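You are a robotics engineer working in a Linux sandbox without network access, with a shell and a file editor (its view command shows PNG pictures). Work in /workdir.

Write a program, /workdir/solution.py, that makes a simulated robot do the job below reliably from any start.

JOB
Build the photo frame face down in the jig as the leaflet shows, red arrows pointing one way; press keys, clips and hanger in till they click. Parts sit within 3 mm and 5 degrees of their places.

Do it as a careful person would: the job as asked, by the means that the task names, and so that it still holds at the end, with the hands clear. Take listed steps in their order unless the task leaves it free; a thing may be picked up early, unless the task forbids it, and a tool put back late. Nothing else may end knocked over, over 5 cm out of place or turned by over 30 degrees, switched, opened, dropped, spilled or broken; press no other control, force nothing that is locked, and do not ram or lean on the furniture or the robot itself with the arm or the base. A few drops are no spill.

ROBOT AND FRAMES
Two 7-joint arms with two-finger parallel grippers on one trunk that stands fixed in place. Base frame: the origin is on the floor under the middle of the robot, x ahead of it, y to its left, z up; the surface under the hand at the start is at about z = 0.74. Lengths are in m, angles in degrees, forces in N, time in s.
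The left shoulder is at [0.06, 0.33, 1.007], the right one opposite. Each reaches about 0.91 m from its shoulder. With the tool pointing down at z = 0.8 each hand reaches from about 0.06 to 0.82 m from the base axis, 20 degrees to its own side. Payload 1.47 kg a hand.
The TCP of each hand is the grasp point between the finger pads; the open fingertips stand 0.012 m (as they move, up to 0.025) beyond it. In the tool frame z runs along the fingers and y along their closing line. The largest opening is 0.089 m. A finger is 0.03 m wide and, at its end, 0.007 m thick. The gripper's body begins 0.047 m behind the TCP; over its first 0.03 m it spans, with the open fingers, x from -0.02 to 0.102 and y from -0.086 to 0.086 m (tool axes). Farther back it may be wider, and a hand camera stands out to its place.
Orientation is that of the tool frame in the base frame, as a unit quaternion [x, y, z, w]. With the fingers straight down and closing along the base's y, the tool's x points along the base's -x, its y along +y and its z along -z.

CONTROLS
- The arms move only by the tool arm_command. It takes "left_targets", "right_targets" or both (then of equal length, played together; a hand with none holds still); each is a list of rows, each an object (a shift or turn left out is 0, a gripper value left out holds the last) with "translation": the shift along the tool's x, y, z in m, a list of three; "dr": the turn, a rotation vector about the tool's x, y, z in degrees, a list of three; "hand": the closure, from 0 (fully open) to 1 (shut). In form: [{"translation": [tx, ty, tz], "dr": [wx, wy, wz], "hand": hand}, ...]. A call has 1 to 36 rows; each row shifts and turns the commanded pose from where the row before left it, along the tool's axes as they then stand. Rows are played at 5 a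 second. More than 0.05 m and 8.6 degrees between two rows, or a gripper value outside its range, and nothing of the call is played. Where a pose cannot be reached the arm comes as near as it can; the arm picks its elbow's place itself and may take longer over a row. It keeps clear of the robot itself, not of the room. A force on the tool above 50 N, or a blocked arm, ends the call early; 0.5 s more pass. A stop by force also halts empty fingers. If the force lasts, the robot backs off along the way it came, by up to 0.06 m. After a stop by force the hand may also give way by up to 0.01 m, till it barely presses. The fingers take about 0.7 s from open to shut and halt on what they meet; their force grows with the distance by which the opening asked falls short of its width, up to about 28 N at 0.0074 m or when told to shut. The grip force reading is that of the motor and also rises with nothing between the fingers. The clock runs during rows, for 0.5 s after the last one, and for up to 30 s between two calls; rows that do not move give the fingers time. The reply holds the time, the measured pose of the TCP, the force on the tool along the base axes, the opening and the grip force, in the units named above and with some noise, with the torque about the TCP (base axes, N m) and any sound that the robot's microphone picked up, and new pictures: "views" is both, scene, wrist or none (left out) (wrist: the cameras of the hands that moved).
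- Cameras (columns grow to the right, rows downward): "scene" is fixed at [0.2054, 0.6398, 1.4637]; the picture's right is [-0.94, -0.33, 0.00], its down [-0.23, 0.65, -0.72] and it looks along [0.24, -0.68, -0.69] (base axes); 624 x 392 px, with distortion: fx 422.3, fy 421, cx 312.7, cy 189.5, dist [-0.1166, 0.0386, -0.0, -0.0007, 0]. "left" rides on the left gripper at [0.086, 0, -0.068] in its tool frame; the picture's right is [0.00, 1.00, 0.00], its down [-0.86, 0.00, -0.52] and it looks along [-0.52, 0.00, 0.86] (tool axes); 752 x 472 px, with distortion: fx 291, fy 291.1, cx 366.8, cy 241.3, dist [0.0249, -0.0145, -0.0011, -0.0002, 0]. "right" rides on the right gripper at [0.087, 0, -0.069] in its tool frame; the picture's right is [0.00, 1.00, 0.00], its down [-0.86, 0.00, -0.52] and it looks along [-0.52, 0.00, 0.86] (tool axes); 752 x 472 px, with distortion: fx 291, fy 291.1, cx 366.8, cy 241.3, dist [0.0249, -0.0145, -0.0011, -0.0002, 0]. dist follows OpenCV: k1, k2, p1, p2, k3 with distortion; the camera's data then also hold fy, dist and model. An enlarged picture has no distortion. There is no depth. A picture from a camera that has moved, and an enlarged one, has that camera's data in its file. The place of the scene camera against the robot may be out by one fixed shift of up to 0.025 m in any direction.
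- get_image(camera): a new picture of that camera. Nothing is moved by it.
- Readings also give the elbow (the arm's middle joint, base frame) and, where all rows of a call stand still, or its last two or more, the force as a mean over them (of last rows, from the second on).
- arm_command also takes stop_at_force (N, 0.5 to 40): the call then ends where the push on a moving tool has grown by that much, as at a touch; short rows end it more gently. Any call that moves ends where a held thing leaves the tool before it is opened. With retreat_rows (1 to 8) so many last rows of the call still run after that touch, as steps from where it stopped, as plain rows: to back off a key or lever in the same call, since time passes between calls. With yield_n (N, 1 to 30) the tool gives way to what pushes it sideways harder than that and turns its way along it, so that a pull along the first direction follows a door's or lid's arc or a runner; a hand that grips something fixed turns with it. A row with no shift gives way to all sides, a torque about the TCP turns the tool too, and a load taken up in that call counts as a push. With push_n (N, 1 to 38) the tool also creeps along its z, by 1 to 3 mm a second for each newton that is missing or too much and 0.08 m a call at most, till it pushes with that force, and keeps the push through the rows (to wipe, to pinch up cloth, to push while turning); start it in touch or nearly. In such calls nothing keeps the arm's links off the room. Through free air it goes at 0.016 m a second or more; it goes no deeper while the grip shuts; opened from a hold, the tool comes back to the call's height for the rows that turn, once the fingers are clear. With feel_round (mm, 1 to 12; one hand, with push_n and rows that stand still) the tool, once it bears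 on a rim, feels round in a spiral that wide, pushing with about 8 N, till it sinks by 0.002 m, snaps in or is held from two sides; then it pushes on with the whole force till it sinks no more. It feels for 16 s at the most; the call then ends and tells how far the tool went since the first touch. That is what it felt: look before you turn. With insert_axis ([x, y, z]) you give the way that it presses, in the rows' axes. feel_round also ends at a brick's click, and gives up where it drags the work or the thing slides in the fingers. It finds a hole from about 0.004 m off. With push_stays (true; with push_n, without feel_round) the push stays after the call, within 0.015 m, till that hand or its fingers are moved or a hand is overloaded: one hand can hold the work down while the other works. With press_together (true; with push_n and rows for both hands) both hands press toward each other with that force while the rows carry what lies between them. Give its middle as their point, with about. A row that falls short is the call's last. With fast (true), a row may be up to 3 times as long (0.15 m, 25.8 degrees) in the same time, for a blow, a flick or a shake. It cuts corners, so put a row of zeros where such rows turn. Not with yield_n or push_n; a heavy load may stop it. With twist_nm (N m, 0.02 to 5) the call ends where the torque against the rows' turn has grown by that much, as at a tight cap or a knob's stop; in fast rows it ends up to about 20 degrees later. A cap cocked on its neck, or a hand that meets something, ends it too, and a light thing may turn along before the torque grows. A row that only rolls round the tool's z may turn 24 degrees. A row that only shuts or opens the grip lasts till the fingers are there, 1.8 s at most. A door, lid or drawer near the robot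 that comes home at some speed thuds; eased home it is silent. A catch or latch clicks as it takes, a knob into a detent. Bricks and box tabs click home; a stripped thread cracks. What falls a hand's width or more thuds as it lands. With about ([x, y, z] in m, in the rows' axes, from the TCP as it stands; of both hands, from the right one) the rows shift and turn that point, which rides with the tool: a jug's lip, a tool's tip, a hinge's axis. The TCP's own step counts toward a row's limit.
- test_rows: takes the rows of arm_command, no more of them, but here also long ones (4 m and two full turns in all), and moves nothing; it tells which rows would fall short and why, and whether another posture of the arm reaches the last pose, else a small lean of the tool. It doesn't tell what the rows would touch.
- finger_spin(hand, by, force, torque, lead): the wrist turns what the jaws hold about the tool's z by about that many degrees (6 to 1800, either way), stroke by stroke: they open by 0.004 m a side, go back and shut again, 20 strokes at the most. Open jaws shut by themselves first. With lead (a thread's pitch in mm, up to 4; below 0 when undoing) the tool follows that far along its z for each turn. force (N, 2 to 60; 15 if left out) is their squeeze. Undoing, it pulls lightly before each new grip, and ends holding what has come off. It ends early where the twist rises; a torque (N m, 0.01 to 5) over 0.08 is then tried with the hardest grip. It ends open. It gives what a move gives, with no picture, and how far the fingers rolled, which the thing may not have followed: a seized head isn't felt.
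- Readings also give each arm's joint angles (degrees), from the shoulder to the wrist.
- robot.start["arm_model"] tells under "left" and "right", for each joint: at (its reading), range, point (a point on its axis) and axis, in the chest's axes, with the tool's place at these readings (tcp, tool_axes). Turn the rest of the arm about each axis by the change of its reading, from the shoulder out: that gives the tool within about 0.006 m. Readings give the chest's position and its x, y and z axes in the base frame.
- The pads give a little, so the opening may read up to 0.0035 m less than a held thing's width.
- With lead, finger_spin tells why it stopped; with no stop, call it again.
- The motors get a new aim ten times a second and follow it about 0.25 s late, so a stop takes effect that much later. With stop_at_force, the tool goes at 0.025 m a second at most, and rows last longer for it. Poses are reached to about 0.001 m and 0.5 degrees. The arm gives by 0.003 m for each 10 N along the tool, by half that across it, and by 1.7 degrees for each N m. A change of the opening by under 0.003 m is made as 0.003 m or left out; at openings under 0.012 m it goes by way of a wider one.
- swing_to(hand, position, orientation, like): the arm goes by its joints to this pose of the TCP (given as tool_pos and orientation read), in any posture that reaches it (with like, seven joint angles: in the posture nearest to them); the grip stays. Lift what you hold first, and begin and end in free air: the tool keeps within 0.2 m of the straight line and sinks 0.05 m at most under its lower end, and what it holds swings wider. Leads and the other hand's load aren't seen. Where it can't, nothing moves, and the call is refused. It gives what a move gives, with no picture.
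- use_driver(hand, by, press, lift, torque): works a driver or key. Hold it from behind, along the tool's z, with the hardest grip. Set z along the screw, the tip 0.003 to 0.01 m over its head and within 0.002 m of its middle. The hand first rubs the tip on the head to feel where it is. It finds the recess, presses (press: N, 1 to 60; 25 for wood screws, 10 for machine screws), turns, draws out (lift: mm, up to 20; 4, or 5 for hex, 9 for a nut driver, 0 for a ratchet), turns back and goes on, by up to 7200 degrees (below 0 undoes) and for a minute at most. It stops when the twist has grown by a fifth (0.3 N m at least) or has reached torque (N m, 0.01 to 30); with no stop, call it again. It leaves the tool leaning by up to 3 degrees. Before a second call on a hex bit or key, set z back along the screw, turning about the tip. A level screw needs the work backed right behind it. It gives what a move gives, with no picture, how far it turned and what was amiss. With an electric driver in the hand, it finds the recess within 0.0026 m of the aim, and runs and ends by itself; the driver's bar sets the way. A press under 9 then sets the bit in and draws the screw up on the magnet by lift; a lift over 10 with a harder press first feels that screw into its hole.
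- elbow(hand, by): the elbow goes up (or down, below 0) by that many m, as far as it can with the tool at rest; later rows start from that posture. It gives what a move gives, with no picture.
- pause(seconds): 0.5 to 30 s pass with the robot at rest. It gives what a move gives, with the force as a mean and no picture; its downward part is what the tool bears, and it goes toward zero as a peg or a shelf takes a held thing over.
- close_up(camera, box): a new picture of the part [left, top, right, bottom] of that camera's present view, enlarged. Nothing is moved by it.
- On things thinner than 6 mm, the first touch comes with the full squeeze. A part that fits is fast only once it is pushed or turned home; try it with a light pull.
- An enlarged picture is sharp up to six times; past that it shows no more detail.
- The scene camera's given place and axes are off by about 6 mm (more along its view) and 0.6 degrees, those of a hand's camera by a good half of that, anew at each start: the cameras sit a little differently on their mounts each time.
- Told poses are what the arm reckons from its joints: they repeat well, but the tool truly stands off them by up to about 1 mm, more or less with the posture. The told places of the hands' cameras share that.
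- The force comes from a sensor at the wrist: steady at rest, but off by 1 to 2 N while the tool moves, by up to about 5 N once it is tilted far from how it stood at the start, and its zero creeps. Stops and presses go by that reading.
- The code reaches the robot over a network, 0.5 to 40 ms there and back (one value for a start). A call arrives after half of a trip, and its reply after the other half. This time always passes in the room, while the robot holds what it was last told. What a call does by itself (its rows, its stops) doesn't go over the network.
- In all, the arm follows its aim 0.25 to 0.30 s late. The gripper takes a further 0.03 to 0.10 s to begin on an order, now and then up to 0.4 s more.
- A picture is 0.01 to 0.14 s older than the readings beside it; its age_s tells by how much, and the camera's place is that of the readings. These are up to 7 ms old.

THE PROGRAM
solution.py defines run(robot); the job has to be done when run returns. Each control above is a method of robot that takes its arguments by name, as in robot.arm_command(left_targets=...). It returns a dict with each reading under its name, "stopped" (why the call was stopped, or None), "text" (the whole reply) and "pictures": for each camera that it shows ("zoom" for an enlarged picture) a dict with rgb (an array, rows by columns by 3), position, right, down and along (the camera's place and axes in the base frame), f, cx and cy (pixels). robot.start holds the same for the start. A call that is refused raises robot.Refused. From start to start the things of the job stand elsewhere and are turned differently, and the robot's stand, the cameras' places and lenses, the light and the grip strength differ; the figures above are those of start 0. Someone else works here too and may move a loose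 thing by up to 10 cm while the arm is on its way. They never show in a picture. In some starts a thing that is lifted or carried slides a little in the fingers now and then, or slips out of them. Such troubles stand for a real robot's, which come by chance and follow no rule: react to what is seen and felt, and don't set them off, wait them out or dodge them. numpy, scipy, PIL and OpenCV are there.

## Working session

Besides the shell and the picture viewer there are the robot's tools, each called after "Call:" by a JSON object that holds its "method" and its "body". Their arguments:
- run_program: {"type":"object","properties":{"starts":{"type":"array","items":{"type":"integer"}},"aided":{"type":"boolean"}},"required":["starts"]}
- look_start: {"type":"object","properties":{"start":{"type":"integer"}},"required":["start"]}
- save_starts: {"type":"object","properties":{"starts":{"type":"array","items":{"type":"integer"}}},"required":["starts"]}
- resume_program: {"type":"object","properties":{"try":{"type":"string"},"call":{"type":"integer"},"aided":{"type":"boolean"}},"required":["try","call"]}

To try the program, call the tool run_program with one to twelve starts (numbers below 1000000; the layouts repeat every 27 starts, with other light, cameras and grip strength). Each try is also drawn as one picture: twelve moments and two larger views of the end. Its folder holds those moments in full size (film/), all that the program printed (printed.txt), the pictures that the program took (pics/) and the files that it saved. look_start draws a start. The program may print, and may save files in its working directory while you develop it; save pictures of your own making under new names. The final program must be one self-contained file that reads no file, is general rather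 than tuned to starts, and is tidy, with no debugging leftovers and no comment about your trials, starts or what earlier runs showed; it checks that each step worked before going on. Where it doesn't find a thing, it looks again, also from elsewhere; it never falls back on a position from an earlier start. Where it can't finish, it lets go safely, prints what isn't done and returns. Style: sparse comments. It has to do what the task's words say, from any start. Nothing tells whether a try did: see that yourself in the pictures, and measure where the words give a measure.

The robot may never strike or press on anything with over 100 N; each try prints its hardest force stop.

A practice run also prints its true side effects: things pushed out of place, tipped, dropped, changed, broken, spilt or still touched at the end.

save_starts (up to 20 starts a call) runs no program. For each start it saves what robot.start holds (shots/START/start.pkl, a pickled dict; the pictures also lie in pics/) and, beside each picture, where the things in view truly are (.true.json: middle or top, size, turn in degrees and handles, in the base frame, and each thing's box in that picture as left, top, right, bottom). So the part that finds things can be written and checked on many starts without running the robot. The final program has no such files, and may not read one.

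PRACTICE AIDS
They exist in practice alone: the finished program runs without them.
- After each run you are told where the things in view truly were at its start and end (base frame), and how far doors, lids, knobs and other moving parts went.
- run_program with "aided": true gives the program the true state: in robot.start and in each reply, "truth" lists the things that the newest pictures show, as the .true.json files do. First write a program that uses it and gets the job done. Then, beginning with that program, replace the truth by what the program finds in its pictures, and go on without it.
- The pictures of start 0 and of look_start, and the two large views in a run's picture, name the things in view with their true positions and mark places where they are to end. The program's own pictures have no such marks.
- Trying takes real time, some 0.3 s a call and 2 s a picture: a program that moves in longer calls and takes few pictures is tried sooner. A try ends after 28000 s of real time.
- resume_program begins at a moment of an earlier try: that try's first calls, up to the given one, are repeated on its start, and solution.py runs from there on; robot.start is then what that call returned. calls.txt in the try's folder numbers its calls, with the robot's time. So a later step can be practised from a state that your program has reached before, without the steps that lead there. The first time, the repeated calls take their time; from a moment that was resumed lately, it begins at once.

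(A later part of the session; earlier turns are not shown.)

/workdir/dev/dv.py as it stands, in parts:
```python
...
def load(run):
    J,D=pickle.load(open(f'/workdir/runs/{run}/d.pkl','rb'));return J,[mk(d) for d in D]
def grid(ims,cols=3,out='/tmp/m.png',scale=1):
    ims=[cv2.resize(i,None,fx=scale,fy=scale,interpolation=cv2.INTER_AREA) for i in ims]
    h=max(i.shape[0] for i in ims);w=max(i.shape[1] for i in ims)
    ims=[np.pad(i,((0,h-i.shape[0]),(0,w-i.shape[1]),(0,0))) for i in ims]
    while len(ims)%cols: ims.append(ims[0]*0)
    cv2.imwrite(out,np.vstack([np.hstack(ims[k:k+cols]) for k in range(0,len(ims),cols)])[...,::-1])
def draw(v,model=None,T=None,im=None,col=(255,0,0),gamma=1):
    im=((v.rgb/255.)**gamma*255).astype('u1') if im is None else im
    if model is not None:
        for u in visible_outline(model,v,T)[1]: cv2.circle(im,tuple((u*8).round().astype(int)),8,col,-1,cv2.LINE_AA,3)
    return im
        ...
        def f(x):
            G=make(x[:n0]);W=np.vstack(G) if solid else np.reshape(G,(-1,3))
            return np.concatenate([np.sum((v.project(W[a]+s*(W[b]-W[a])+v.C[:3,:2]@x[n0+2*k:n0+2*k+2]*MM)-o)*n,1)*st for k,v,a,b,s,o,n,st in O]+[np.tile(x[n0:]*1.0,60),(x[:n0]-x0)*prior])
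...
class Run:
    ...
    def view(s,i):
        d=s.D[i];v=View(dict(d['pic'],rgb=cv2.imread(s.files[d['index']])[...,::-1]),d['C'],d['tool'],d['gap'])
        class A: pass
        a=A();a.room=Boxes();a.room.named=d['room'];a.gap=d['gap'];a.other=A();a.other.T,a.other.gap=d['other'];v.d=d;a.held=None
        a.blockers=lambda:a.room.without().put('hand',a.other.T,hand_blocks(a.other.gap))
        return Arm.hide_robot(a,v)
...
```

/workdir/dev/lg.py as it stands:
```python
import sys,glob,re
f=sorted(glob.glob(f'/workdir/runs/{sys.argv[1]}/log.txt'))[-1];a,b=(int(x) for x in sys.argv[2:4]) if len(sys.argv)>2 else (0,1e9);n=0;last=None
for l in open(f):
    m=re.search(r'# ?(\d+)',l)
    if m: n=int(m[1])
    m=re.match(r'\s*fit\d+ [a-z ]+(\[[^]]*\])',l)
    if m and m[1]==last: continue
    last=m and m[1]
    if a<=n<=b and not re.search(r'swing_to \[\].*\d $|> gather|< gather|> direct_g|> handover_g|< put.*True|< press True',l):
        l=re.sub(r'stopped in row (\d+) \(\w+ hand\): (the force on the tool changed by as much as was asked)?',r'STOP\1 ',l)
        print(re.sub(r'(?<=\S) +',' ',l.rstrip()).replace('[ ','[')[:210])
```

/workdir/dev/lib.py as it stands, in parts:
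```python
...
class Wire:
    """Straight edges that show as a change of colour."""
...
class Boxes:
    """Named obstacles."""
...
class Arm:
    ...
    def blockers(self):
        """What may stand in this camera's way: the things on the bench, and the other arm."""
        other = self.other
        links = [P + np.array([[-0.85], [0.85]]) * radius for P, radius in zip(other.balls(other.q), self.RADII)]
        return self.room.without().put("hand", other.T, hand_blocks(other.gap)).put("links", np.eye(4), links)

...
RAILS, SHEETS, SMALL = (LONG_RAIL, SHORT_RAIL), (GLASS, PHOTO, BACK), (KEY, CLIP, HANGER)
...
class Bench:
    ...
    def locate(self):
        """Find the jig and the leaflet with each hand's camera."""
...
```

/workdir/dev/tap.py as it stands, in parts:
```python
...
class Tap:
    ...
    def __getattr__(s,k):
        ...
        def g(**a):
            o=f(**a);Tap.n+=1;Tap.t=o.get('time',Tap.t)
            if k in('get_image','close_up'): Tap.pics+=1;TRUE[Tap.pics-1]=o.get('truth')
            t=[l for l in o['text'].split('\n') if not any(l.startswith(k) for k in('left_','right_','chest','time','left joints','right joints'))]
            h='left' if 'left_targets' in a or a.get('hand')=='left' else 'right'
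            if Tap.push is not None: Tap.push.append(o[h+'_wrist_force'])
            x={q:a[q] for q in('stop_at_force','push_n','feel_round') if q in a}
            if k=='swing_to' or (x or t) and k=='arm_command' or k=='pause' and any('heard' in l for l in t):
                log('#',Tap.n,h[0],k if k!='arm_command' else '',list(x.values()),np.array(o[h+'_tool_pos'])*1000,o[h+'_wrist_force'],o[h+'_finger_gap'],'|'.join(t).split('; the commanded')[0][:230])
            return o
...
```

Call:
{"method": "run_program", "body": {"starts": [54,56,61,62,74,75], "aided": true}}

```text
start 54: the program ran to its end; ended at 1776 s after 1149 calls; force stops 0; side effects: none; picture: runs/017_start54/film.png
truly, at the start (base frame, m): short frame rail middle [0.555, 0.155, 0.759], turned 0.0 degrees; long frame rail middle [0.555, 0.083, 0.759], turned 0.0 degrees; short frame rail middle [0.555, 0.227, 0.759], turned 0.0 degrees; long frame rail middle [0.555, 0.299, 0.759], turned 0.0 degrees; small glass pane middle [0.63, -0.297, 0.775], turned 0.0 degrees; mounted photo middle [0.5, -0.297, 0.775], turned 0.0 degrees; photo back middle [0.57, -0.452, 0.776], turned -90.0 degrees; bow tie key middle [0.511, 0.342, 0.755], turned -149.0 degrees; back clip middle [0.334, 0.028, 0.745], turned 136.0 degrees; bow tie key middle [0.377, 0.052, 0.755], turned 134.0 degrees; back clip middle [0.334, -0.396, 0.745], turned -170.0 degrees; bow tie key middle [0.379, 0.261, 0.755], turned -180.0 degrees; back clip middle [0.426, -0.48, 0.754], turned 168.0 degrees; bow tie key middle [0.407, 0.323, 0.755], turned -90.0 degrees; back clip middle [0.485, -0.458, 0.754], turned -148.0 degrees; toothed brass hanger middle [0.663, -0.413, 0.754], turned 42.0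 degrees
truly, at the end (base frame, m): short frame rail middle [0.634, -0.081, 0.768], turned -90.0 degrees; long frame rail middle [0.545, -0.145, 0.768], turned -180.0 degrees; short frame rail middle [0.456, -0.081, 0.768], turned 90.0 degrees; long frame rail middle [0.545, -0.017, 0.768], turned 0.0 degrees; small glass pane middle [0.544, -0.082, 0.771], turned -90.0 degrees; mounted photo middle [0.545, -0.082, 0.773], turned -90.0 degrees; photo back middle [0.546, -0.081, 0.776], turned -90.0 degrees; bow tie key middle [0.452, -0.014, 0.772], turned 90.0 degrees; back clip middle [0.544, -0.135, 0.78], turned -176.0 degrees; bow tie key middle [0.637, -0.148, 0.772], turned 90.0 degrees; back clip middle [0.545, -0.027, 0.78], turned 0.0 degrees; bow tie key middle [0.637, -0.014, 0.772], turned 1.0 degrees; back clip middle [0.466, -0.082, 0.78], turned 89.0 degrees; bow tie key middle [0.453, -0.149, 0.772], turned 0.0 degrees; back clip middle [0.624, -0.081, 0.78], turned -90.0 degrees; toothed brass hanger middle [0.596, -0.081, 0.779], turned 90.0 degrees
Looking again: the fingers met something on their way.
Looking again: the clip slipped out.
Looking again: the clip is not home.
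The frame is built.
calls 1149 pics 168 t 1776 cpu 65 real 1967

start 56: the program ran to its end; ended at 541 s after 293 calls; force stops 0; side effects: none; picture: runs/017_start56/film.png
truly, at the start (base frame, m): short frame rail middle [0.455, 0.155, 0.759], turned 0.0 degrees; long frame rail middle [0.455, 0.083, 0.759], turned 0.0 degrees; short frame rail middle [0.52, 0.218, 0.759], turned 173.0 degrees; long frame rail middle [0.412, 0.364, 0.759], turned 130.0 degrees; small glass pane middle [0.53, -0.297, 0.775], turned 0.0 degrees; mounted photo middle [0.4, -0.297, 0.775], turned 0.0 degrees; photo back middle [0.47, -0.452, 0.776], turned -90.0 degrees; bow tie key middle [0.336, 0.136, 0.755], turned -129.0 degrees; back clip middle [0.258, -0.034, 0.746], turned -180.0 degrees; bow tie key middle [0.267, 0.36, 0.745], turned -9.0 degrees; back clip middle [0.37, -0.451, 0.754], turned -58.0 degrees; bow tie key middle [0.253, 0.267, 0.746], turned 113.0 degrees; back clip middle [0.434, -0.208, 0.754], turned -96.0 degrees; bow tie key middle [0.337, 0.238, 0.755], turned 15.0 degrees; back clip middle [0.301, -0.452, 0.764], turned 20.0 degrees; toothed brass hanger middle [0.247, -0.205, 0.744], turned -125.0 degrees
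truly, at the end (base frame, m): short frame rail middle [0.455, 0.155, 0.759], turned 0.0 degrees; long frame rail middle [0.455, 0.083, 0.759], turned 0.0 degrees; short frame rail middle [0.52, 0.218, 0.759], turned 173.0 degrees; long frame rail middle [0.412, 0.364, 0.759], turned 130.0 degrees; small glass pane middle [0.53, -0.297, 0.775], turned 0.0 degrees; mounted photo middle [0.4, -0.297, 0.775], turned 0.0 degrees; photo back middle [0.47, -0.452, 0.776], turned -90.0 degrees; bow tie key middle [0.336, 0.136, 0.755], turned -129.0 degrees; back clip middle [0.258, -0.034, 0.746], turned -180.0 degrees; bow tie key middle [0.267, 0.36, 0.745], turned -9.0 degrees; back clip middle [0.37, -0.451, 0.754], turned -58.0 degrees; bow tie key middle [0.253, 0.267, 0.746], turned 113.0 degrees; back clip middle [0.434, -0.208, 0.754], turned -96.0 degrees; bow tie key middle [0.337, 0.238, 0.755], turned 15.0 degrees; back clip middle [0.301, -0.452, 0.764], turned 20.0 degrees; toothed brass hanger middle [0.247, -0.205, 0.744], turned -125.0 degrees
Looking again: right arm cannot reach [ 0.31 -0.22  0.89].
Looking again: right arm cannot reach [ 0.31 -0.22  0.89].
Looking again: right arm cannot reach [ 0.31 -0.22  0.89].
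Looking again: right arm cannot reach [ 0.31 -0.22  0.89].
Looking again: right arm cannot reach [ 0.31 -0.22  0.89].
Looking again: right arm cannot reach [ 0.31 -0.22  0.89].
Looking again: right arm cannot reach [ 0.31 -0.22  0.89].
Looking again: right arm cannot reach [ 0.31 -0.22  0.89].
Looking again: right arm cannot reach [ 0.31 -0.22  0.89].
Looking again: right arm cannot reach [ 0.31 -0.22  0.89].
Looking again: right arm cannot reach [ 0.31 -0.22  0.89].
Looking again: right arm cannot reach [ 0.31 -0.22  0.89].
Looking again: right arm cannot reach [ 0.31 -0.22  0.89].
Looking again: right arm cannot reach [ 0.31 -0.22  0.89].
Looking again: right arm cannot reach [ 0.31 -0.22  0.89].
Looking again: right arm cannot reach [ 0.31 -0.22  0.89].
Looking again: right arm cannot reach [ 0.31 -0.22  0.89].
Looking again: right arm cannot reach [ 0.31 -0.22  0.89].
Looking again: right arm cannot reach [ 0.31 -0.22  0.89].
Looking again: right arm cannot reach [ 0.31 -0.22  0.89].
Looking again: right arm cannot reach [ 0.31 -0.22  0.89].
Looking again: right arm cannot reach [ 0.31 -0.22  0.89].
Looking again: right arm cannot reach [ 0.31 -0.22  0.89].
Looking again: right arm cannot reach [ 0.31 -0.22  0.89].
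Stopped: too many attempts failed.
Not done: long rail 1, long rail 2, short rail 3, short rail 4, key 1, key 2, key 3, key 4, glass, photo, back, clip 1, clip 2, clip 3, clip 4, hanger.
calls 293 pics 50 t 541 cpu 46 real 427

start 61: the program ran to its end; ended at 2510 s after 1446 calls; force stops 0; side effects: none; picture: runs/017_start61/film.png
truly, at the start (base frame, m): short frame rail middle [0.655, 0.255, 0.759], turned 0.0 degrees; long frame rail middle [0.606, 0.186, 0.759], turned 1.0 degrees; short frame rail middle [0.676, 0.325, 0.759], turned 9.0 degrees; long frame rail middle [0.655, 0.399, 0.759], turned 0.0 degrees; small glass pane middle [0.73, -0.197, 0.775], turned 0.0 degrees; mounted photo middle [0.6, -0.197, 0.775], turned 0.0 degrees; photo back middle [0.67, -0.352, 0.776], turned -90.0 degrees; bow tie key middle [0.472, 0.358, 0.755], turned 13.0 degrees; back clip middle [0.762, -0.316, 0.754], turned 54.0 degrees; bow tie key middle [0.569, 0.462, 0.745], turned -178.0 degrees; back clip middle [0.664, -0.105, 0.754], turned 76.0 degrees; bow tie key middle [0.472, 0.166, 0.755], turned -19.0 degrees; back clip middle [0.56, -0.312, 0.754], turned 57.0 degrees; bow tie key middle [0.542, 0.318, 0.755], turned 138.0 degrees; back clip middle [0.433, -0.409, 0.745], turned 173.0 degrees; toothed brass hanger middle [0.487, -0.417, 0.752], turned 87.0 degrees
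truly, at the end (base frame, m): short frame rail middle [0.735, 0.018, 0.768], turned -90.0 degrees; long frame rail middle [0.646, -0.046, 0.768], turned -180.0 degrees; short frame rail middle [0.557, 0.017, 0.768], turned 90.0 degrees; long frame rail middle [0.646, 0.082, 0.768], turned 0.0 degrees; small glass pane middle [0.73, -0.197, 0.775], turned 0.0 degrees; mounted photo middle [0.6, -0.197, 0.775], turned 0.0 degrees; photo back middle [0.67, -0.352, 0.776], turned -90.0 degrees; back clip middle [0.762, -0.316, 0.754], turned 54.0 degrees; bow tie key middle [0.51, 0.195, 0.754], turned -180.0 degrees; back clip middle [0.664, -0.105, 0.754], turned 76.0 degrees; bow tie key middle [0.738, -0.049, 0.772], turned -90.0 degrees; back clip middle [0.56, -0.312, 0.754], turned 57.0 degrees; bow tie key middle [0.738, 0.085, 0.772], turned 179.0 degrees; back clip middle [0.433, -0.409, 0.745], turned 173.0 degrees; toothed brass hanger middle [0.487, -0.417, 0.752], turned 87.0 degrees; keepsake button middle [0.483, 0.538, 0.75], turned -90.0 degrees
Looking again: the fingers did not close on the key.
Looking again: the fingers did not close on the key.
Looking again: the fingers did not close on the key.
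Looking again: the key is not seen in the left hand.
Looking again: the fingers did not close on the key.
Looking again: the fingers did not close on the key.
Looking again: the fingers did not close on the key.
Looking again: the fingers did not close on the key.
Looking again: the fingers did not close on the key.
Looking again: the fingers did not close on the key.
Looking again: the fingers did not close on the key.
Looking again: the key is not seen in the left hand.
Looking again: the fingers did not close on the key.
Looking again: the fingers did not close on the key.
Looking again: the fingers did not close on the key.
Looking again: the fingers did not close on the key.
Looking again: the fingers did not close on the key.
Looking again: the fingers did not close on the key.
Looking again: the fingers did not close on the key.
Looking again: the fingers did not close on the key.
Looking again: the fingers did not close on the key.
Stopped: too many attempts failed.
Not done: key 4, glass, photo, back, clip 1, clip 2, clip 3, clip 4, hanger.
calls 1446 pics 231 t 2510 cpu 196 real 2338

start 62: the program ran to its end; ended at 552 s after 293 calls; force stops 0; side effects: none; picture: runs/017_start62/film.png
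truly, at the start (base frame, m): short frame rail middle [0.455, 0.105, 0.759], turned 0.0 degrees; long frame rail middle [0.352, 0.038, 0.759], turned 176.0 degrees; short frame rail middle [0.339, 0.172, 0.759], turned 5.0 degrees; long frame rail middle [0.455, 0.249, 0.759], turned 0.0 degrees; small glass pane middle [0.53, -0.347, 0.775], turned 0.0 degrees; mounted photo middle [0.4, -0.347, 0.775], turned 0.0 degrees; photo back middle [0.47, -0.502, 0.776], turned -90.0 degrees; back clip middle [0.285, -0.067, 0.754], turned -15.0 degrees; bow tie key middle [0.495, 0.31, 0.746], turned 57.0 degrees; back clip middle [0.235, -0.52, 0.745], turned 104.0 degrees; bow tie key middle [0.338, 0.112, 0.755], turned -28.0 degrees; back clip middle [0.247, -0.369, 0.748], turned 156.0 degrees; bow tie key middle [0.503, 0.206, 0.755], turned -88.0 degrees; back clip middle [0.272, -0.158, 0.754], turned 28.0 degrees; toothed brass hanger middle [0.414, -0.577, 0.744], turned -180.0 degrees; joining jig middle [0.445, -0.132, 0.76], turned -90.0 degrees
truly, at the end (base frame, m): short frame rail middle [0.455, 0.105, 0.759], turned 0.0 degrees; long frame rail middle [0.352, 0.038, 0.759], turned 176.0 degrees; short frame rail middle [0.339, 0.172, 0.759], turned 5.0 degrees; long frame rail middle [0.455, 0.249, 0.759], turned 0.0 degrees; small glass pane middle [0.53, -0.347, 0.775], turned 0.0 degrees; mounted photo middle [0.4, -0.347, 0.775], turned 0.0 degrees; photo back middle [0.47, -0.502, 0.776], turned -90.0 degrees; bow tie key middle [0.25, 0.238, 0.745], turned 76.0 degrees; back clip middle [0.285, -0.067, 0.754], turned -15.0 degrees; bow tie key middle [0.495, 0.31, 0.746], turned 57.0 degrees; back clip middle [0.235, -0.52, 0.745], turned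 104.0 degrees; bow tie key middle [0.338, 0.112, 0.755], turned -28.0 degrees; back clip middle [0.247, -0.369, 0.748], turned 156.0 degrees; bow tie key middle [0.503, 0.206, 0.755], turned -88.0 degrees; back clip middle [0.272, -0.158, 0.754], turned 28.0 degrees; toothed brass hanger middle [0.414, -0.577, 0.744], turned -180.0 degrees
Looking again: right arm cannot reach [ 0.32 -0.27  0.89].
Looking again: right arm cannot reach [ 0.31 -0.27  0.89].
Looking again: right arm cannot reach [ 0.32 -0.27  0.89].
Looking again: right arm cannot reach [ 0.32 -0.27  0.89].
Looking again: right arm cannot reach [ 0.31 -0.27  0.89].
Looking again: right arm cannot reach [ 0.31 -0.27  0.89].
Looking again: right arm cannot reach [ 0.31 -0.27  0.89].
Looking again: right arm cannot reach [ 0.32 -0.27  0.89].
Looking again: right arm cannot reach [ 0.32 -0.27  0.89].
Looking again: right arm cannot reach [ 0.32 -0.27  0.89].
Looking again: right arm cannot reach [ 0.32 -0.27  0.89].
Looking again: right arm cannot reach [ 0.32 -0.27  0.89].
Looking again: right arm cannot reach [ 0.32 -0.27  0.89].
Looking again: right arm cannot reach [ 0.31 -0.27  0.89].
Looking again: right arm cannot reach [ 0.32 -0.27  0.89].
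Looking again: right arm cannot reach [ 0.32 -0.27  0.89].
Looking again: right arm cannot reach [ 0.32 -0.27  0.89].
Looking again: right arm cannot reach [ 0.31 -0.27  0.89].
Looking again: right arm cannot reach [ 0.32 -0.27  0.89].
Looking again: right arm cannot reach [ 0.31 -0.27  0.89].
Looking again: right arm cannot reach [ 0.31 -0.27  0.89].
Looking again: right arm cannot reach [ 0.31 -0.27  0.89].
Looking again: right arm cannot reach [ 0.32 -0.27  0.89].
Looking again: right arm cannot reach [ 0.32 -0.27  0.89].
Stopped: too many attempts failed.
Not done: long rail 1, long rail 2, short rail 3, short rail 4, key 1, key 2, key 3, key 4, glass, photo, back, clip 1, clip 2, clip 3, clip 4, hanger.
calls 293 pics 50 t 552 cpu 47 real 443

start 74: the program ran to its end; ended at 715 s after 389 calls; force stops 0; side effects: none; picture: runs/017_start74/film.png
truly, at the start (base frame, m): short frame rail middle [0.405, 0.205, 0.759], turned 0.0 degrees; long frame rail middle [0.405, 0.133, 0.759], turned 0.0 degrees; short frame rail middle [0.405, 0.277, 0.759], turned 0.0 degrees; long frame rail middle [0.475, 0.364, 0.759], turned -164.0 degrees; small glass pane middle [0.48, -0.247, 0.775], turned 0.0 degrees; mounted photo middle [0.35, -0.247, 0.775], turned 0.0 degrees; photo back middle [0.42, -0.402, 0.776], turned -90.0 degrees; bow tie key middle [0.32, 0.346, 0.755], turned -63.0 degrees; bow tie key middle [0.189, 0.177, 0.745], turned -144.0 degrees; back clip middle [0.204, -0.068, 0.745], turned -58.0 degrees; bow tie key middle [0.296, 0.275, 0.755], turned -120.0 degrees; bow tie key middle [0.444, 0.092, 0.755], turned -178.0 degrees; joining jig middle [0.395, -0.032, 0.76], turned -90.0 degrees; photo frame job board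 middle [0.38, -0.032, 0.757], turned -90.0 degrees; leaflet middle [0.694, -0.045, 0.873], turned -83.0 degrees
truly, at the end (base frame, m): short frame rail middle [0.405, 0.205, 0.759], turned 0.0 degrees; long frame rail middle [0.405, 0.133, 0.759], turned 0.0 degrees; short frame rail middle [0.405, 0.277, 0.759], turned 0.0 degrees; long frame rail middle [0.475, 0.364, 0.759], turned -164.0 degrees; small glass pane middle [0.48, -0.247, 0.775], turned 0.0 degrees; mounted photo middle [0.35, -0.247, 0.775], turned 0.0 degrees; photo back middle [0.42, -0.402, 0.776], turned -90.0 degrees; bow tie key middle [0.32, 0.346, 0.755], turned -63.0 degrees; back clip middle [0.341, -0.472, 0.748], turned -92.0 degrees; bow tie key middle [0.189, 0.177, 0.745], turned -144.0 degrees; back clip middle [0.204, -0.068, 0.745], turned -58.0 degrees; bow tie key middle [0.296, 0.275, 0.755], turned -120.0 degrees; back clip middle [0.179, -0.433, 0.745], turned 69.0 degrees; bow tie key middle [0.444, 0.092, 0.755], turned -178.0 degrees; back clip middle [0.291, -0.399, 0.754], turned -143.0 degrees; toothed brass hanger middle [0.255, -0.412, 0.761], turned -90.0 degrees
Looking again: right arm cannot reach [ 0.26 -0.17  0.88].
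Looking again: right arm cannot reach [ 0.26 -0.17  0.88].
Looking again: right arm cannot reach [ 0.26 -0.17  0.88].
Looking again: right arm cannot reach [ 0.26 -0.17  0.88].
Looking again: right arm cannot reach [ 0.26 -0.17  0.88].
Looking again: right arm cannot reach [ 0.26 -0.17  0.88].
Looking again: right arm cannot reach [ 0.26 -0.17  0.88].
Looking again: right arm cannot reach [ 0.26 -0.17  0.88].
Looking again: right arm cannot reach [ 0.26 -0.17  0.88].
Looking again: right arm cannot reach [ 0.27 -0.17  0.88].
Looking again: right arm cannot reach [ 0.26 -0.17  0.88].
Looking again: right arm cannot reach [ 0.26 -0.17  0.88].
Looking again: right arm cannot reach [ 0.26 -0.17  0.88].
Looking again: right arm cannot reach [ 0.26 -0.17  0.88].
Looking again: right arm cannot reach [ 0.26 -0.17  0.88].
Looking again: right arm cannot reach [ 0.26 -0.17  0.88].
Looking again: right arm cannot reach [ 0.26 -0.17  0.88].
Looking again: right arm cannot reach [ 0.26 -0.17  0.88].
Looking again: right arm cannot reach [ 0.26 -0.17  0.88].
Looking again: right arm cannot reach [ 0.26 -0.17  0.88].
Looking again: right arm cannot reach [ 0.26 -0.17  0.88].
Looking again: right arm cannot reach [ 0.26 -0.17  0.88].
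Looking again: right arm cannot reach [ 0.26 -0.17  0.88].
Looking again: right arm cannot reach [ 0.26 -0.17  0.88].
Stopped: too many attempts failed.
Not done: long rail 1, long rail 2, short rail 3, short rail 4, key 1, key 2, key 3, key 4, glass, photo, back, clip 1, clip 2, clip 3, clip 4, hanger.
calls 389 pics 50 t 715 cpu 71 real 584

start 75: the program ran to its end; ended at 1200 s after 796 calls; force stops 0; side effects: none; picture: runs/017_start75/film.png
truly, at the start (base frame, m): short frame rail middle [0.505, 0.205, 0.759], turned 0.0 degrees; long frame rail middle [0.505, 0.133, 0.759], turned 0.0 degrees; short frame rail middle [0.505, 0.277, 0.759], turned 0.0 degrees; long frame rail middle [0.477, 0.414, 0.752], turned -180.0 degrees; small glass pane middle [0.58, -0.247, 0.775], turned 0.0 degrees; mounted photo middle [0.45, -0.247, 0.775], turned 0.0 degrees; photo back middle [0.52, -0.402, 0.776], turned -90.0 degrees; bow tie key middle [0.322, 0.011, 0.755], turned 101.0 degrees; back clip middle [0.421, -0.336, 0.754], turned 32.0 degrees; bow tie key middle [0.305, 0.274, 0.746], turned 20.0 degrees; back clip middle [0.353, -0.173, 0.76], turned -8.0 degrees; bow tie key middle [0.349, 0.183, 0.755], turned -98.0 degrees; back clip middle [0.66, -0.315, 0.745], turned 118.0 degrees; bow tie key middle [0.63, 0.234, 0.755], turned 55.0 degrees; back clip middle [0.416, -0.452, 0.754], turned 34.0 degrees; toothed brass hanger middle [0.566, -0.151, 0.754], turned 5.0 degrees
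truly, at the end (base frame, m): short frame rail middle [0.584, -0.032, 0.768], turned -90.0 degrees; long frame rail middle [0.494, -0.096, 0.768], turned 180.0 degrees; short frame rail middle [0.405, -0.032, 0.768], turned 90.0 degrees; long frame rail middle [0.494, 0.032, 0.768], turned 0.0 degrees; small glass pane middle [0.495, -0.033, 0.771], turned -90.0 degrees; mounted photo middle [0.45, -0.247, 0.775], turned 0.0 degrees; photo back middle [0.52, -0.402, 0.776], turned -90.0 degrees; bow tie key middle [0.587, -0.099, 0.772], turned -89.0 degrees; back clip middle [0.421, -0.336, 0.754], turned 32.0 degrees; bow tie key middle [0.402, 0.035, 0.772], turned -92.0 degrees; back clip middle [0.353, -0.173, 0.76], turned -8.0 degrees; bow tie key middle [0.402, -0.099, 0.772], turned -1.0 degrees; back clip middle [0.66, -0.315, 0.745], turned 118.0 degrees; bow tie key middle [0.586, 0.035, 0.772], turned 179.0 degrees; back clip middle [0.416, -0.452, 0.754], turned 34.0 degrees; toothed brass hanger middle [0.566, -0.151, 0.754], turned 5.0 degrees
Looking again: the fingers met something on their way.
Looking again: left arm fell short of [ 0.35 -0.25  0.82].
Looking again: left arm fell short of [ 0.35 -0.25  0.82].
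Looking again: left arm fell short of [ 0.35 -0.25  0.82].
Looking again: left arm fell short of [ 0.35 -0.25  0.82].
Looking again: left arm fell short of [ 0.35 -0.25  0.82].
Looking again: left arm fell short of [ 0.35 -0.25  0.82].
Looking again: left arm fell short of [ 0.35 -0.25  0.82].
Looking again: left arm fell short of [ 0.35 -0.25  0.82].
Looking again: left arm fell short of [ 0.35 -0.25  0.82].
Looking again: left arm fell short of [ 0.35 -0.25  0.82].
Looking again: left arm fell short of [ 0.35 -0.25  0.82].
Looking again: left arm fell short of [ 0.35 -0.25  0.82].
Stopped: too many attempts failed.
While standing clear: left arm fell short of [ 0.35 -0.19  0.88].
Not done: photo, back, clip 1, clip 2, clip 3, clip 4, hanger.
calls 761 pics 113 t 1200 cpu 82 real 1193
```

```bash
cd /workdir; python3 dev/lg.py 017_start54 | grep -v "^ *> inspect_small\|\[3.5\].*[0-9] *$\|\[5\].*[0-9] *$\|shut\|> feel_down\|< direct_g\|< handover" | sed -n '/inspect_flat.*glass/,$p' | cut -c1-190 | head -150
```

```text
> inspect_flat #444 [85. -215. 26.] [glass] T[631. -297. 773.]
< inspect_flat v76 0.8s
> inspect_flat #453 [-45. -215. 26.] [photo] T[500. -296. 773.]
< inspect_flat v78 0.1s
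> inspect_flat #459 [25. -370. 27.] [back] T[570. -451. 773.]
< inspect_flat v80 0.2s
> plan_pinch #465 <glass [85. -216. 25.] up [-0.01 0. 1. ] err [0.7 0.4 -1.1] tilt 0/0 yaw 90/0.0> T[0. 0. 22.]
< plan_pinch [right <pinch [-0. -1. -0.] 56 -1 [0. 51. 0.]> T[0. 0. 22.]] 1.6s
> take_sheet #465 right <glass [85. -216. 25.] up [-0.01 0. 1. ] err [0.7 0.4 -1.1] tilt 0/0 yaw 90/0.0> <pinch [-0. -1. -0.] 56 -1 [0. 51. 0.]>
 fit30 glass [v82 v83] 0.99 [-0.11 0.04 0.62] [0.29 -0.24 -0.2 ] err [0.6 0.5 -0.5] tilt 0/0 yaw 90/0.0
> put_sheet #479 right T[0. 0. 22.]
 # 492 r [1.5] [545.6 -66.7 866.4] [0.3, -0.1, 0.7] 0.0021 STOP23
> seat_sheet #496 glass T[0. 0. 22.]
  # 499 r [2] [544. -150.3 799.2] [0.0, 0.0, 0.9] 0.0598 STOP16
 < feel_down 0.7785 0.1s
  # 503 r [2] [546.2 -80.3 793.3] [0.4, -0.1, 0.7] 0.0598 STOP22
 < feel_down 0.7726 0.0s
< seat_sheet True 0.1s
> plan_pinch #504 <photo [-45. -216. 27.] up [-0. -0. 1.] err [-0.1 0. 0.2] tilt 0/0 yaw 90/0.0> T[0. 0. 24.]
< plan_pinch [left <pinch [-0. -1. -0.] 40 -1 [0. 51. 0.]> T[0. 0. 24.]] 1.3s
> take_sheet #504 left <photo [-45. -216. 27.] up [-0. -0. 1.] err [-0.1 0. 0.2] tilt 0/0 yaw 90/0.0> <pinch [-0. -1. -0.] 40 -1 [0. 51. 0.]>
 fit31 photo [v85 v86] 0.99 [0.63 0.12 0.92] [0.03 -0.38 -0.35] err [0.6 0.1 1.2] tilt 0/0 yaw 90/0.0
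> put_sheet #521 left T[0. 0. 24.]
 fit32 photo [v87 v88] 0.99 [-1.09 -1.64 0.76] [-0.81 -0.05 0.24] err [-0.3 0.8 -0.1] tilt 39/40 yaw 0/-90.0
 # 536 l [1.5] [547.5 -44.5 848.1] [-0.8, -2.0, -0.8] 0.0021 STOP24
> seat_sheet #540 photo T[0. 0. 24.]
  # 546 r [2] [545.4 -151. 799.3] [0.4, -0.1, 0.9] 0.0598 STOP16
 < feel_down 0.7786 0.1s
  # 550 r [2] [545.5 -80.9 795.3] [-0.2, -0.4, 0.8] 0.0598 STOP20
 < feel_down 0.7746 0.0s
< seat_sheet True 0.9s
> plan_pinch #551 <back [25. -371. 27.] up [-0. -0. 1.] err [-0.1 0.4 -0.8] tilt 0/0 yaw -0/-90.0> T[0. 0. 26.]
< plan_pinch [right <pinch [1. 0. 0.] 40 1 [-76. 0. 0.]> T[0. 0. 26.]] 0.9s
> take_sheet #551 right <back [25. -371. 27.] up [-0. -0. 1.] err [-0.1 0.4 -0.8] tilt 0/0 yaw -0/-90.0> <pinch [1. 0. 0.] 40 1 [-76. 0. 0.]>
 fit36 back [v89 v90] 0.99 [0.43 -0.3 -0.37] [0.1 -0.01 -0.11] err [0.4 0.1 -1.2] tilt 0/0 yaw -0/-90.0
> put_sheet #567 right T[0. 0. 26.]
 fit37 back [v91 v92] 0.97 [-1.01 8.56 -1.09] [-0.47 0.12 4.84] err [-0.4 0.8 0.3] tilt 40/41 yaw 6/-87.0
 # 581 r [1.5] [494.6 -81.6 882.1] [-0.1, 0.3, 0.5] 0.0035 STOP21
> seat_sheet #585 back T[0. 0. 26.]
  # 590 r [2] [545.7 -150.2 799.5] [-0.1, -0.4, 0.9] 0.0595 STOP16
 < feel_down 0.7788 0.2s
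  # 594 r [2] [545. -80.9 798.8] [0.1, -0.7, 0.7] 0.0595 STOP15
 < feel_down 0.7781 0.0s
< seat_sheet True 0.2s
 < inspect_small <clip [-60. -377. 5.] up [-0.96 -0.09 -0.27] err [0.5 0.4 -0.4] tilt 106/106 yaw 35/-148.0> 1.8s
 < inspect_small <hanger [119. -332. 6.] up [-0. 0.07 1. ] err [1.1 0.2 0.2] tilt 4/0 yaw 42/42.0> 2.3s
 < inspect_small <clip [-210. -316. -4.] up [0.96 -0.08 -0.27] err [1. -0.2 -0.8] tilt 106/106 yaw 9/-170.0> 1.9s
 < inspect_small <clip [-118. -400. 5.] up [-0.96 -0.09 -0.28] err [0.9 -0.4 -0.7] tilt 106/106 yaw -10/168.0> 1.8s
> pick #649 <clip [-210. 108. -4.] up [0.96 -0.09 -0.27] err [1.1 -0.4 -0.7] tilt 106/106 yaw -47/136.0> <G right w3.4 0.61 z[-0.96 0. 0.27] in[18.12 0. 21.52]>
 fit41 clip [v108 v109] 0.93 [-1.01 1.22 -0.04] [1.78 0.88 -0.25] err [0.1 0.8 -0.8] tilt 108/106 yaw -49/136.0
> hand_over #665 <G right w3.4 0.61 z[-0.96 0. 0.27] in[18.12 0. 21.52]> <G left w4.9 1.92 z[0. 0. -1.] in[8. 0. 27.41]> T[497. -83. 848.]
 fit42 clip [v110] 0.93 [0.61 -0.03 -0.89] [-0.76 0.96 0.17] err [0.8 0.3 -0.4] tilt 52/51 yaw -91/87.0
 fit43 clip [v111 v112] 0.86 [-0.1 1.39 0.58] [0.73 -1.42 -0.94] err [0.7 0.1 -0.2] tilt 51/51 yaw -94/87.0
> put_small #688 left T[0. -61. 30.]
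 fit44 marks [v113 v114] 0.73 [0.42 -1.4 3.79] [0.02 -0. 0.14]
 fit45 clip [v115] 0.86 [0.42 0.02 0.44] [-0.04 0.13 -0.02] err [0.4 0.9 -1.4] tilt 0/1 yaw -0/180.0
 # 702 l [3] [546.7 -137.3 812.1] [-0.8, 0.1, 0.2] 0.0049 STOP16
 push False [-4.1, 2.9, 37.8] [-0.4 2.5 -1.9] [-0.7 0.3 -0.3]
> press #719 left T[546. -145. 792.] 4
 # 724 l [3] [546.4 -144.7 814.9] [-0.6, 0.1, -0.2] 0.0 STOP17
 # 732 l [] [546.3 -144.5 812.9] [-2.9, 2.4, 20.4] 0.0 heard: snap
 push True [-2.9, 2.4, 20.4] [0.2 -0.3 -1.5] [-1. 0.2 2.3]
> pick #735 <clip [-211. -314. -4.] up [0.96 -0.08 -0.27] err [1. -0.2 -0.8] tilt 106/106 yaw 9/-170.0> <G right w3.4 0.53 z[-0.96 0. 0.27] in[18.13 0. 20.91]>
 fit46 clip [v116 v117] 0.93 [-0.47 -0.06 -0.14] [1.36 1.68 -0.29] err [0.5 -0.2 -0.9] tilt 107/106 yaw 3/-170.0
> hand_over #750 <G right w3.4 0.53 z[-0.96 0. 0.27] in[18.13 0. 20.91]> <G left w4.9 1.95 z[0. 0. -1.] in[4. 0. 27.41]> T[510. -85. 847.]
 fit47 clip [v118] 0.91 [-0.06 -0.06 -0.92] [-0.79 -0.52 0.28] err [0.5 -0.2 -0.6] tilt 53/52 yaw -91/87.0
 fit48 clip [v119 v120] 0.88 [-1.13 -0.05 1. ] [-0.29 0.18 -2.98] err [-0.2 -1.9 0.1] tilt 54/52 yaw -94/86.0
> put_small #772 left T[0. 61. 30.]
 # 773 l [] [523.6 -22.1 858.8] [-0.6, -0.9, -0.9] 0.0 STOP8 the held thing left the tool
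!!! Looking again: the clip slipped out.
 < inspect_small <clip [53. 61. 36.] up [0.96 -0.08 -0.27] err [1. -0.1 0.5] tilt 106/106 yaw 125/-53.0> 1.7s
> pick #787 <clip [53. 61. 36.] up [0.96 -0.08 -0.27] err [1. -0.1 0.5] tilt 106/106 yaw 125/-53.0> <G left w3.4 0.78 z[-0.99 0. 0.1 ] in[-17.23 0. 20.82]>
 fit49 clip [v125 v126] 0.92 [-0.56 0.01 -1.23] [0.87 -0. -0.08] err [0.5 -0.1 -0.7] tilt 105/106 yaw 127/-53.0
> hand_over #803 <G left w3.4 0.78 z[-0.99 0. 0.1 ] in[-17.23 0. 20.82]> <G right w4.9 1.96 z[0. 0. -1.] in[8. 0. 27.41]> T[514. -80. 858.]
 fit50 clip [v127] 0.74 [-0.85 0. -0.84] [-0.01 0.61 0. ] err [0.3 -3.3 0.7] tilt 49/49 yaw 90/-91.0
 fit69 clip [v128 v129] 0.89 [0.52 -1.19 -1.26] [-0.88 0.03 -0.87] err [0.5 -1.1 0.4] tilt 48/49 yaw 89/-91.0
> put_small #826 right T[0. 61. 30.]
 fit70 marks [v130 v131] 1.00 [0.29 -1.32 -0.21] [0.02 0.01 -0.04]
 fit71 clip [v132] 0.67 [0.18 0.02 0.26] [-0.01 0.32 0.01] err [0.9 0.5 0.4] tilt 0/1 yaw 180/0.0
 # 839 r [3] [545.6 -29. 808.1] [0.1, -0.1, 1.0] 0.0049 STOP17
 # 849 r [] [545.9 -29.1 804.9] [-2.8, -2.1, 31.7] 0.0049 heard: snap
 push True [-2.8, -2.1, 31.7] [0.2 0. -2.8] [1. 0.6 0.7]
> press #853 right T[546. -21. 788.] 5
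> pick #853 <clip [-60. -377. 5.] up [-0.96 -0.09 -0.27] err [59.5 22.4 -0.4] tilt 106/106 yaw 35/168.0> <G right w3.4 0.61 z[0.96 0. 0.28] in[18.12 0. 20.92]>
 fit90 clip [v133 v134] 0.99 [0.25 0.33 -0.24] [-0.02 -1.16 -0.3 ] err [0.8 0.7 -0.7] tilt 107/106 yaw 33/-148.0
> hand_over #870 <G right w3.4 0.61 z[0.96 0. 0.28] in[18.12 0. 20.92]> <G left w4.9 1.80 z[0. 0. -1.] in[8. 0. 27.41]> T[513. -83. 848.]
 fit91 clip [v135] 0.94 [0.59 -0.32 -0.63] [0.76 -0.07 -1.88] err [0.3 0.2 -0.2] tilt 53/53 yaw 90/-90.0
 fit92 clip [v136 v137] 0.80 [0.12 1.78 1.77] [-0.2 -0.28 0.14] err [0.8 0.4 1.2] tilt 54/53 yaw 90/-90.0
> put_small #893 left T[86. -0. 30.]
 fit93 marks [v138 v139] 0.97 [-0.17 -0.07 -0.07] [-0.02 0.02 0.23]
 fit94 clip [v140] 0.68 [0.49 0.01 0.09] [-0. -1.17 -0.02] err [-0.3 -0.4 0.2] tilt 1/2 yaw 90/-90.0
 # 906 l [3] [628.2 -82.3 813.9] [-0.6, -0.3, 0.2] 0.0049 STOP15
 # 921 l [] [628.5 -82.7 812.9] [-0.6, -0.5, 1.6] 0.0049 stops so far: 1|STOP1 the arm was blocked
 push False [-3.5, 2.0, 35.4] [0.3 -0.4 -1. ] [-0.6 -0.5 1.6]
 # 922 l [] [628.6 -82.7 812. ] [-0.6, -0.2, -0.3] 0.0109 stops so far: 1
 # 923 l [] [627.2 -81.8 828. ] [-0.6, -0.3, -0.5] 0.0109 stops so far: 1
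 # 924 l [] [627.4 -81.9 833. ] [-0.5, -0.3, -0.5] 0.0109 stops so far: 1
> press #924 left T[631. -82. 788.] 6
 # 925 l [] [631.5 -82.4 826.3] [-0.6, -0.3, -0.5] 0.0 stops so far: 1
 # 926 l [] [631.4 -82.4 825.3] [-0.5, -0.3, -0.6] 0.0 stops so far: 1
 # 927 l [3] [631.5 -83. 805.6] [-0.6, -0.3, -0.5] 0.0 stops so far: 1
 # 928 l [] [631.5 -82.2 803.6] [-0.3, -0.4, -0.2] 0.0 stops so far: 1
 # 929 l [] [631.5 -82.2 803.6] [-2.0, 0.7, 3.2] 0.0 stops so far: 1
 # 930 l [] [631.3 -82.2 803.5] [-1.1, 0.3, 5.5] 0.0 stops so far: 1
 # 931 l [] [631.3 -82.2 803.5] [-2.4, 1.5, 9.3] 0.0 stops so far: 1
 # 932 l [] [631.3 -82.1 803.5] [-2.5, 0.8, 11.2] 0.0 stops so far: 1
 # 933 l [] [631.2 -82.2 803.5] [-2.9, 2.0, 14.4] 0.0 stops so far: 1
 # 934 l [] [631.2 -82.1 803.5] [-3.2, 1.7, 16.5] 0.0 stops so far: 1
 # 935 l [] [631. -82.1 803.5] [-2.6, 1.4, 19.2] 0.0 stops so far: 1
 # 936 l [] [631. -82.1 803.5] [-3.6, 2.4, 21.7] 0.0 stops so far: 1
 # 937 l [] [630.6 -82.1 803.4] [-3.0, 2.0, 24.7] 0.0 stops so far: 1
 # 938 l [] [630.6 -82. 803.4] [-3.4, 1.6, 26.9] 0.0 stops so far: 1
 # 939 l [] [630.4 -82. 803.4] [-2.8, 1.4, 29.5] 0.0 stops so far: 1
 # 940 l [] [630.5 -82. 803.4] [-4.2, 2.4, 32.3] 0.0 stops so far: 1
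 # 941 l [] [630.3 -82. 803.4] [-3.4, 2.1, 34.9] 0.0 stops so far: 1
 # 942 l [] [630.2 -81.9 803.4] [-3.6, 1.6, 37.0] 0.0 stops so far: 1
 # 943 l [] [630. -82.4 803.7] [-0.3, 0.2, 0.2] 0.0 stops so far: 1
 push False [-3.6, 1.6, 37.0] [-1.5 0.6 -1.9] [-0.3 0.2 0.2]
 # 944 l [] [630.4 -82.7 819. ] [-0.6, 0.0, -0.7] 0.0 stops so far: 1
 # 945 l [] [630.5 -82.5 824.9] [-0.5, -0.2, -0.6] 0.0 stops so far: 1
 # 946 l [] [631.5 -81.9 827.5] [-0.4, -0.1, -0.4] 0.0 stops so far: 1
 # 947 l [] [631.5 -82.1 825.6] [-0.4, -0.2, -0.4] 0.0 stops so far: 1
 # 948 l [3] [631.2 -82. 806. ] [-0.5, -0.2, -0.5] 0.0 stops so far: 1
 # 949 l [] [631.1 -82.1 804.2] [-0.5, -0.2, -0.5] 0.0 stops so far: 1
 # 950 l [] [630.9 -82.2 803.7] [0.8, -1.0, 2.3] 0.0 stops so far: 1
 # 951 l [] [630.8 -82.2 803.7] [-0.2, -0.1, 5.3] 0.0 stops so far: 1
 # 952 l [] [631.1 -82.1 803.6] [-1.5, 1.1, 8.0] 0.0 stops so far: 1
 # 953 l [] [631.1 -82.1 803.6] [-2.0, 0.8, 11.1] 0.0 stops so far: 1
 # 954 l [] [631. -82.1 803.6] [-2.1, 1.7, 13.0] 0.0 stops so far: 1
 # 955 l [] [631. -82.1 803.6] [-2.8, 1.5, 16.0] 0.0 stops so far: 1
 # 956 l [] [630.8 -82. 803.6] [-1.5, 0.8, 17.8] 0.0 stops so far: 1
 # 957 l [] [630.9 -82. 803.6] [-3.2, 2.1, 21.6] 0.0 stops so far: 1
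 # 958 l [] [630.8 -82. 803.6] [-3.5, 1.7, 23.7] 0.0 stops so far: 1
 # 959 l [] [630.7 -82. 803.6] [-2.9, 1.5, 26.8] 0.0 stops so far: 1
 # 960 l [] [630.7 -82. 803.6] [-4.1, 2.4, 29.6] 0.0 stops so far: 1
 # 961 l [] [630.6 -81.9 803.6] [-3.8, 2.6, 32.3] 0.0 stops so far: 1
 # 962 l [] [630.6 -82. 803.5] [-3.9, 1.8, 34.0] 0.0 stops so far: 1
 # 963 l [] [630.5 -81.9 803.5] [-3.1, 1.5, 36.8] 0.0 stops so far: 1
 # 964 l [] [631. -81.8 803.9] [-1.3, 0.5, 2.1] 0.0 stops so far: 2|STOP1 the arm was blocked (hand on something outside)
 push False [-3.1, 1.5, 36.8] [-0.2 0.2 -2.1] [-1.3 0.5 2.1]
 # 965 l [] [631. -81.8 819. ] [-0.6, 0.0, -0.6] 0.0 stops so far: 2
 # 966 l [] [631. -81.7 824.1] [-0.4, -0.2, -0.5] 0.0 stops so far: 2
< press False 0.2s
!!! Looking again: the clip is not home.
 # 967 l [] [298.5 500.5 1019.2] [-0.5, -0.2, -0.8] 0.0 stops so far: 2
 # 968 r [] [598.9 -146.5 1035.9] [0.0, -0.5, -0.5] 0.0889 stops so far: 2
  # 971 r [] [607.3 -129.6 880. ] [-0.1, -0.5, -0.1] 0.0889 stops so far: 2
  # 974 r [] [592.2 -169.1 822.7] [0.2, -0.1, -0.4] 0.0889 stops so far: 2
  # 977 r [] [608.7 -78.6 863.4] [0.1, -0.2, -0.3] 0.0889 stops so far: 2
 < inspect_small <clip [84. 13. 34.] up [-0.96 -0.07 -0.28] err [0.2 0.4 -0.4] tilt 106/106 yaw -67/113.0> 1.6s
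```

```bash
cd /workdir
sed -i "s/'left joints','right joints'/'left joints','right joints','stops so far'/" dev/tap.py
cat >> dev/dv.py <<'E'
KINDS={k.name:k for k in RAILS+SHEETS+SMALL}
def getfit(r,n):
    if not hasattr(r,'F'): r.F=pickle.load(open(r.dir+'/f.pkl','rb'));r.byi={d['index']:i for i,d in enumerate(r.D)}
    m,vi,bl,T,S,sc=r.F[n];model=KINDS[m].model if isinstance(m,str) else Wire(m);vs=[r.view(r.byi[i]) for i in vi]
    for v,b in zip(vs,bl): v.blockers=Boxes();v.blockers.named=b
    return model,vs,T,S,sc
def showfit(r,n,gamma=.6):
    model,vs,T,S,sc=getfit(r,n);return [draw(v,model,S,draw(v,model,T,col=(0,255,255),gamma=gamma)) for v in vs]
E
grep -n "v140\]" runs/017_start54/log.txt | cut -c1-170
cat > dev/t2.py <<'E'
from dv import *
r=Run('017_start54')
grid(showfit(r,94)+showfit(r,71)+showfit(r,44),2,scale=.8)
E
cd dev && python3 t2.py
```

```text
369: fit94 clip [v140] 0.68 [0.49 0.01 0.09] [-0.   -1.17 -0.02] err [-0.3 -0.4  0.2] tilt 1/2 yaw 90/-90.0
370: fit95 clip [v140] 0.67 [ 0.73 -0.01 -0.13] [-0.   -1.44  0.06] err [-0.1 -0.4  0.5] tilt 1/2 yaw 90/-90.0
371: fit96 clip [v140] 0.67 [-0.36 -0.02  1.18] [-0.01  7.5   0.04] err [-1.2 -0.4 -0.8] tilt 2/2 yaw 90/-90.0
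372: fit97 clip [v140] 0.67 [ 2.83 -0.02 -3.4 ] [ 0.03 -5.84 -0.01] err [ 2.  -0.4  3.7] tilt 4/2 yaw 90/-90.0
373: fit98 clip [v140] 0.60 [-0.75  0.02  0.76] [ 0.02  7.78 -0.01] err [-1.2 -0.4 -3.4] tilt 8/2 yaw 90/-90.0
374: fit99 clip [v140] 0.70 [-1.7  -0.03  0.06] [-0.01  5.93  0.06] err [-2.7 -0.4 -2.7] tilt 4/2 yaw 90/-90.0
375: fit100 clip [v140] 0.62 [ 0.34  0.02 -0.65] [ 0.02 -1.35  0.  ] err [-0.  -0.4 -2. ] tilt 9/2 yaw 90/-90.0
376: fit101 clip [v140] 0.76 [ 2.16 -0.    0.66] [-0.    4.94  0.04] err [-2.6 -0.4 -0.7] tilt 5/2 yaw 90/-90.0
377: fit103 clip [v140] 0.77 [ 5.56  0.01 -4.56] [-0.    0.61 -0.01] err [ 0.8 -0.4  4.2] tilt 11/2 yaw 90/-90.0
378: fit104 clip [v140] 0.83 [-0.38 -0.01  1.85] [-0.01 -0.63  0.05] err [-5.2 -0.4 -4.5] tilt 1/2 yaw 90/-90.0
379: fit106 clip [v140] 0.76 [0.87 0.   0.25] [-0.03 -9.56  0.06] err [-3.9 -0.4 -2.9] tilt 1/2 yaw 90/-90.0
380: fit107 clip [v140] 0.61 [-1.32  0.01  0.77] [ 0.01  9.96 -0.01] err [ 1.8 -0.4  0.3] tilt 10/2 yaw 90/-90.0
381: fit109 clip [v140] 0.65 [ 1.38  0.01 -2.4 ] [-0.    1.95 -0.07] err [ 4.5 -0.4  3.6] tilt 12/2 yaw 90/-90.0
```

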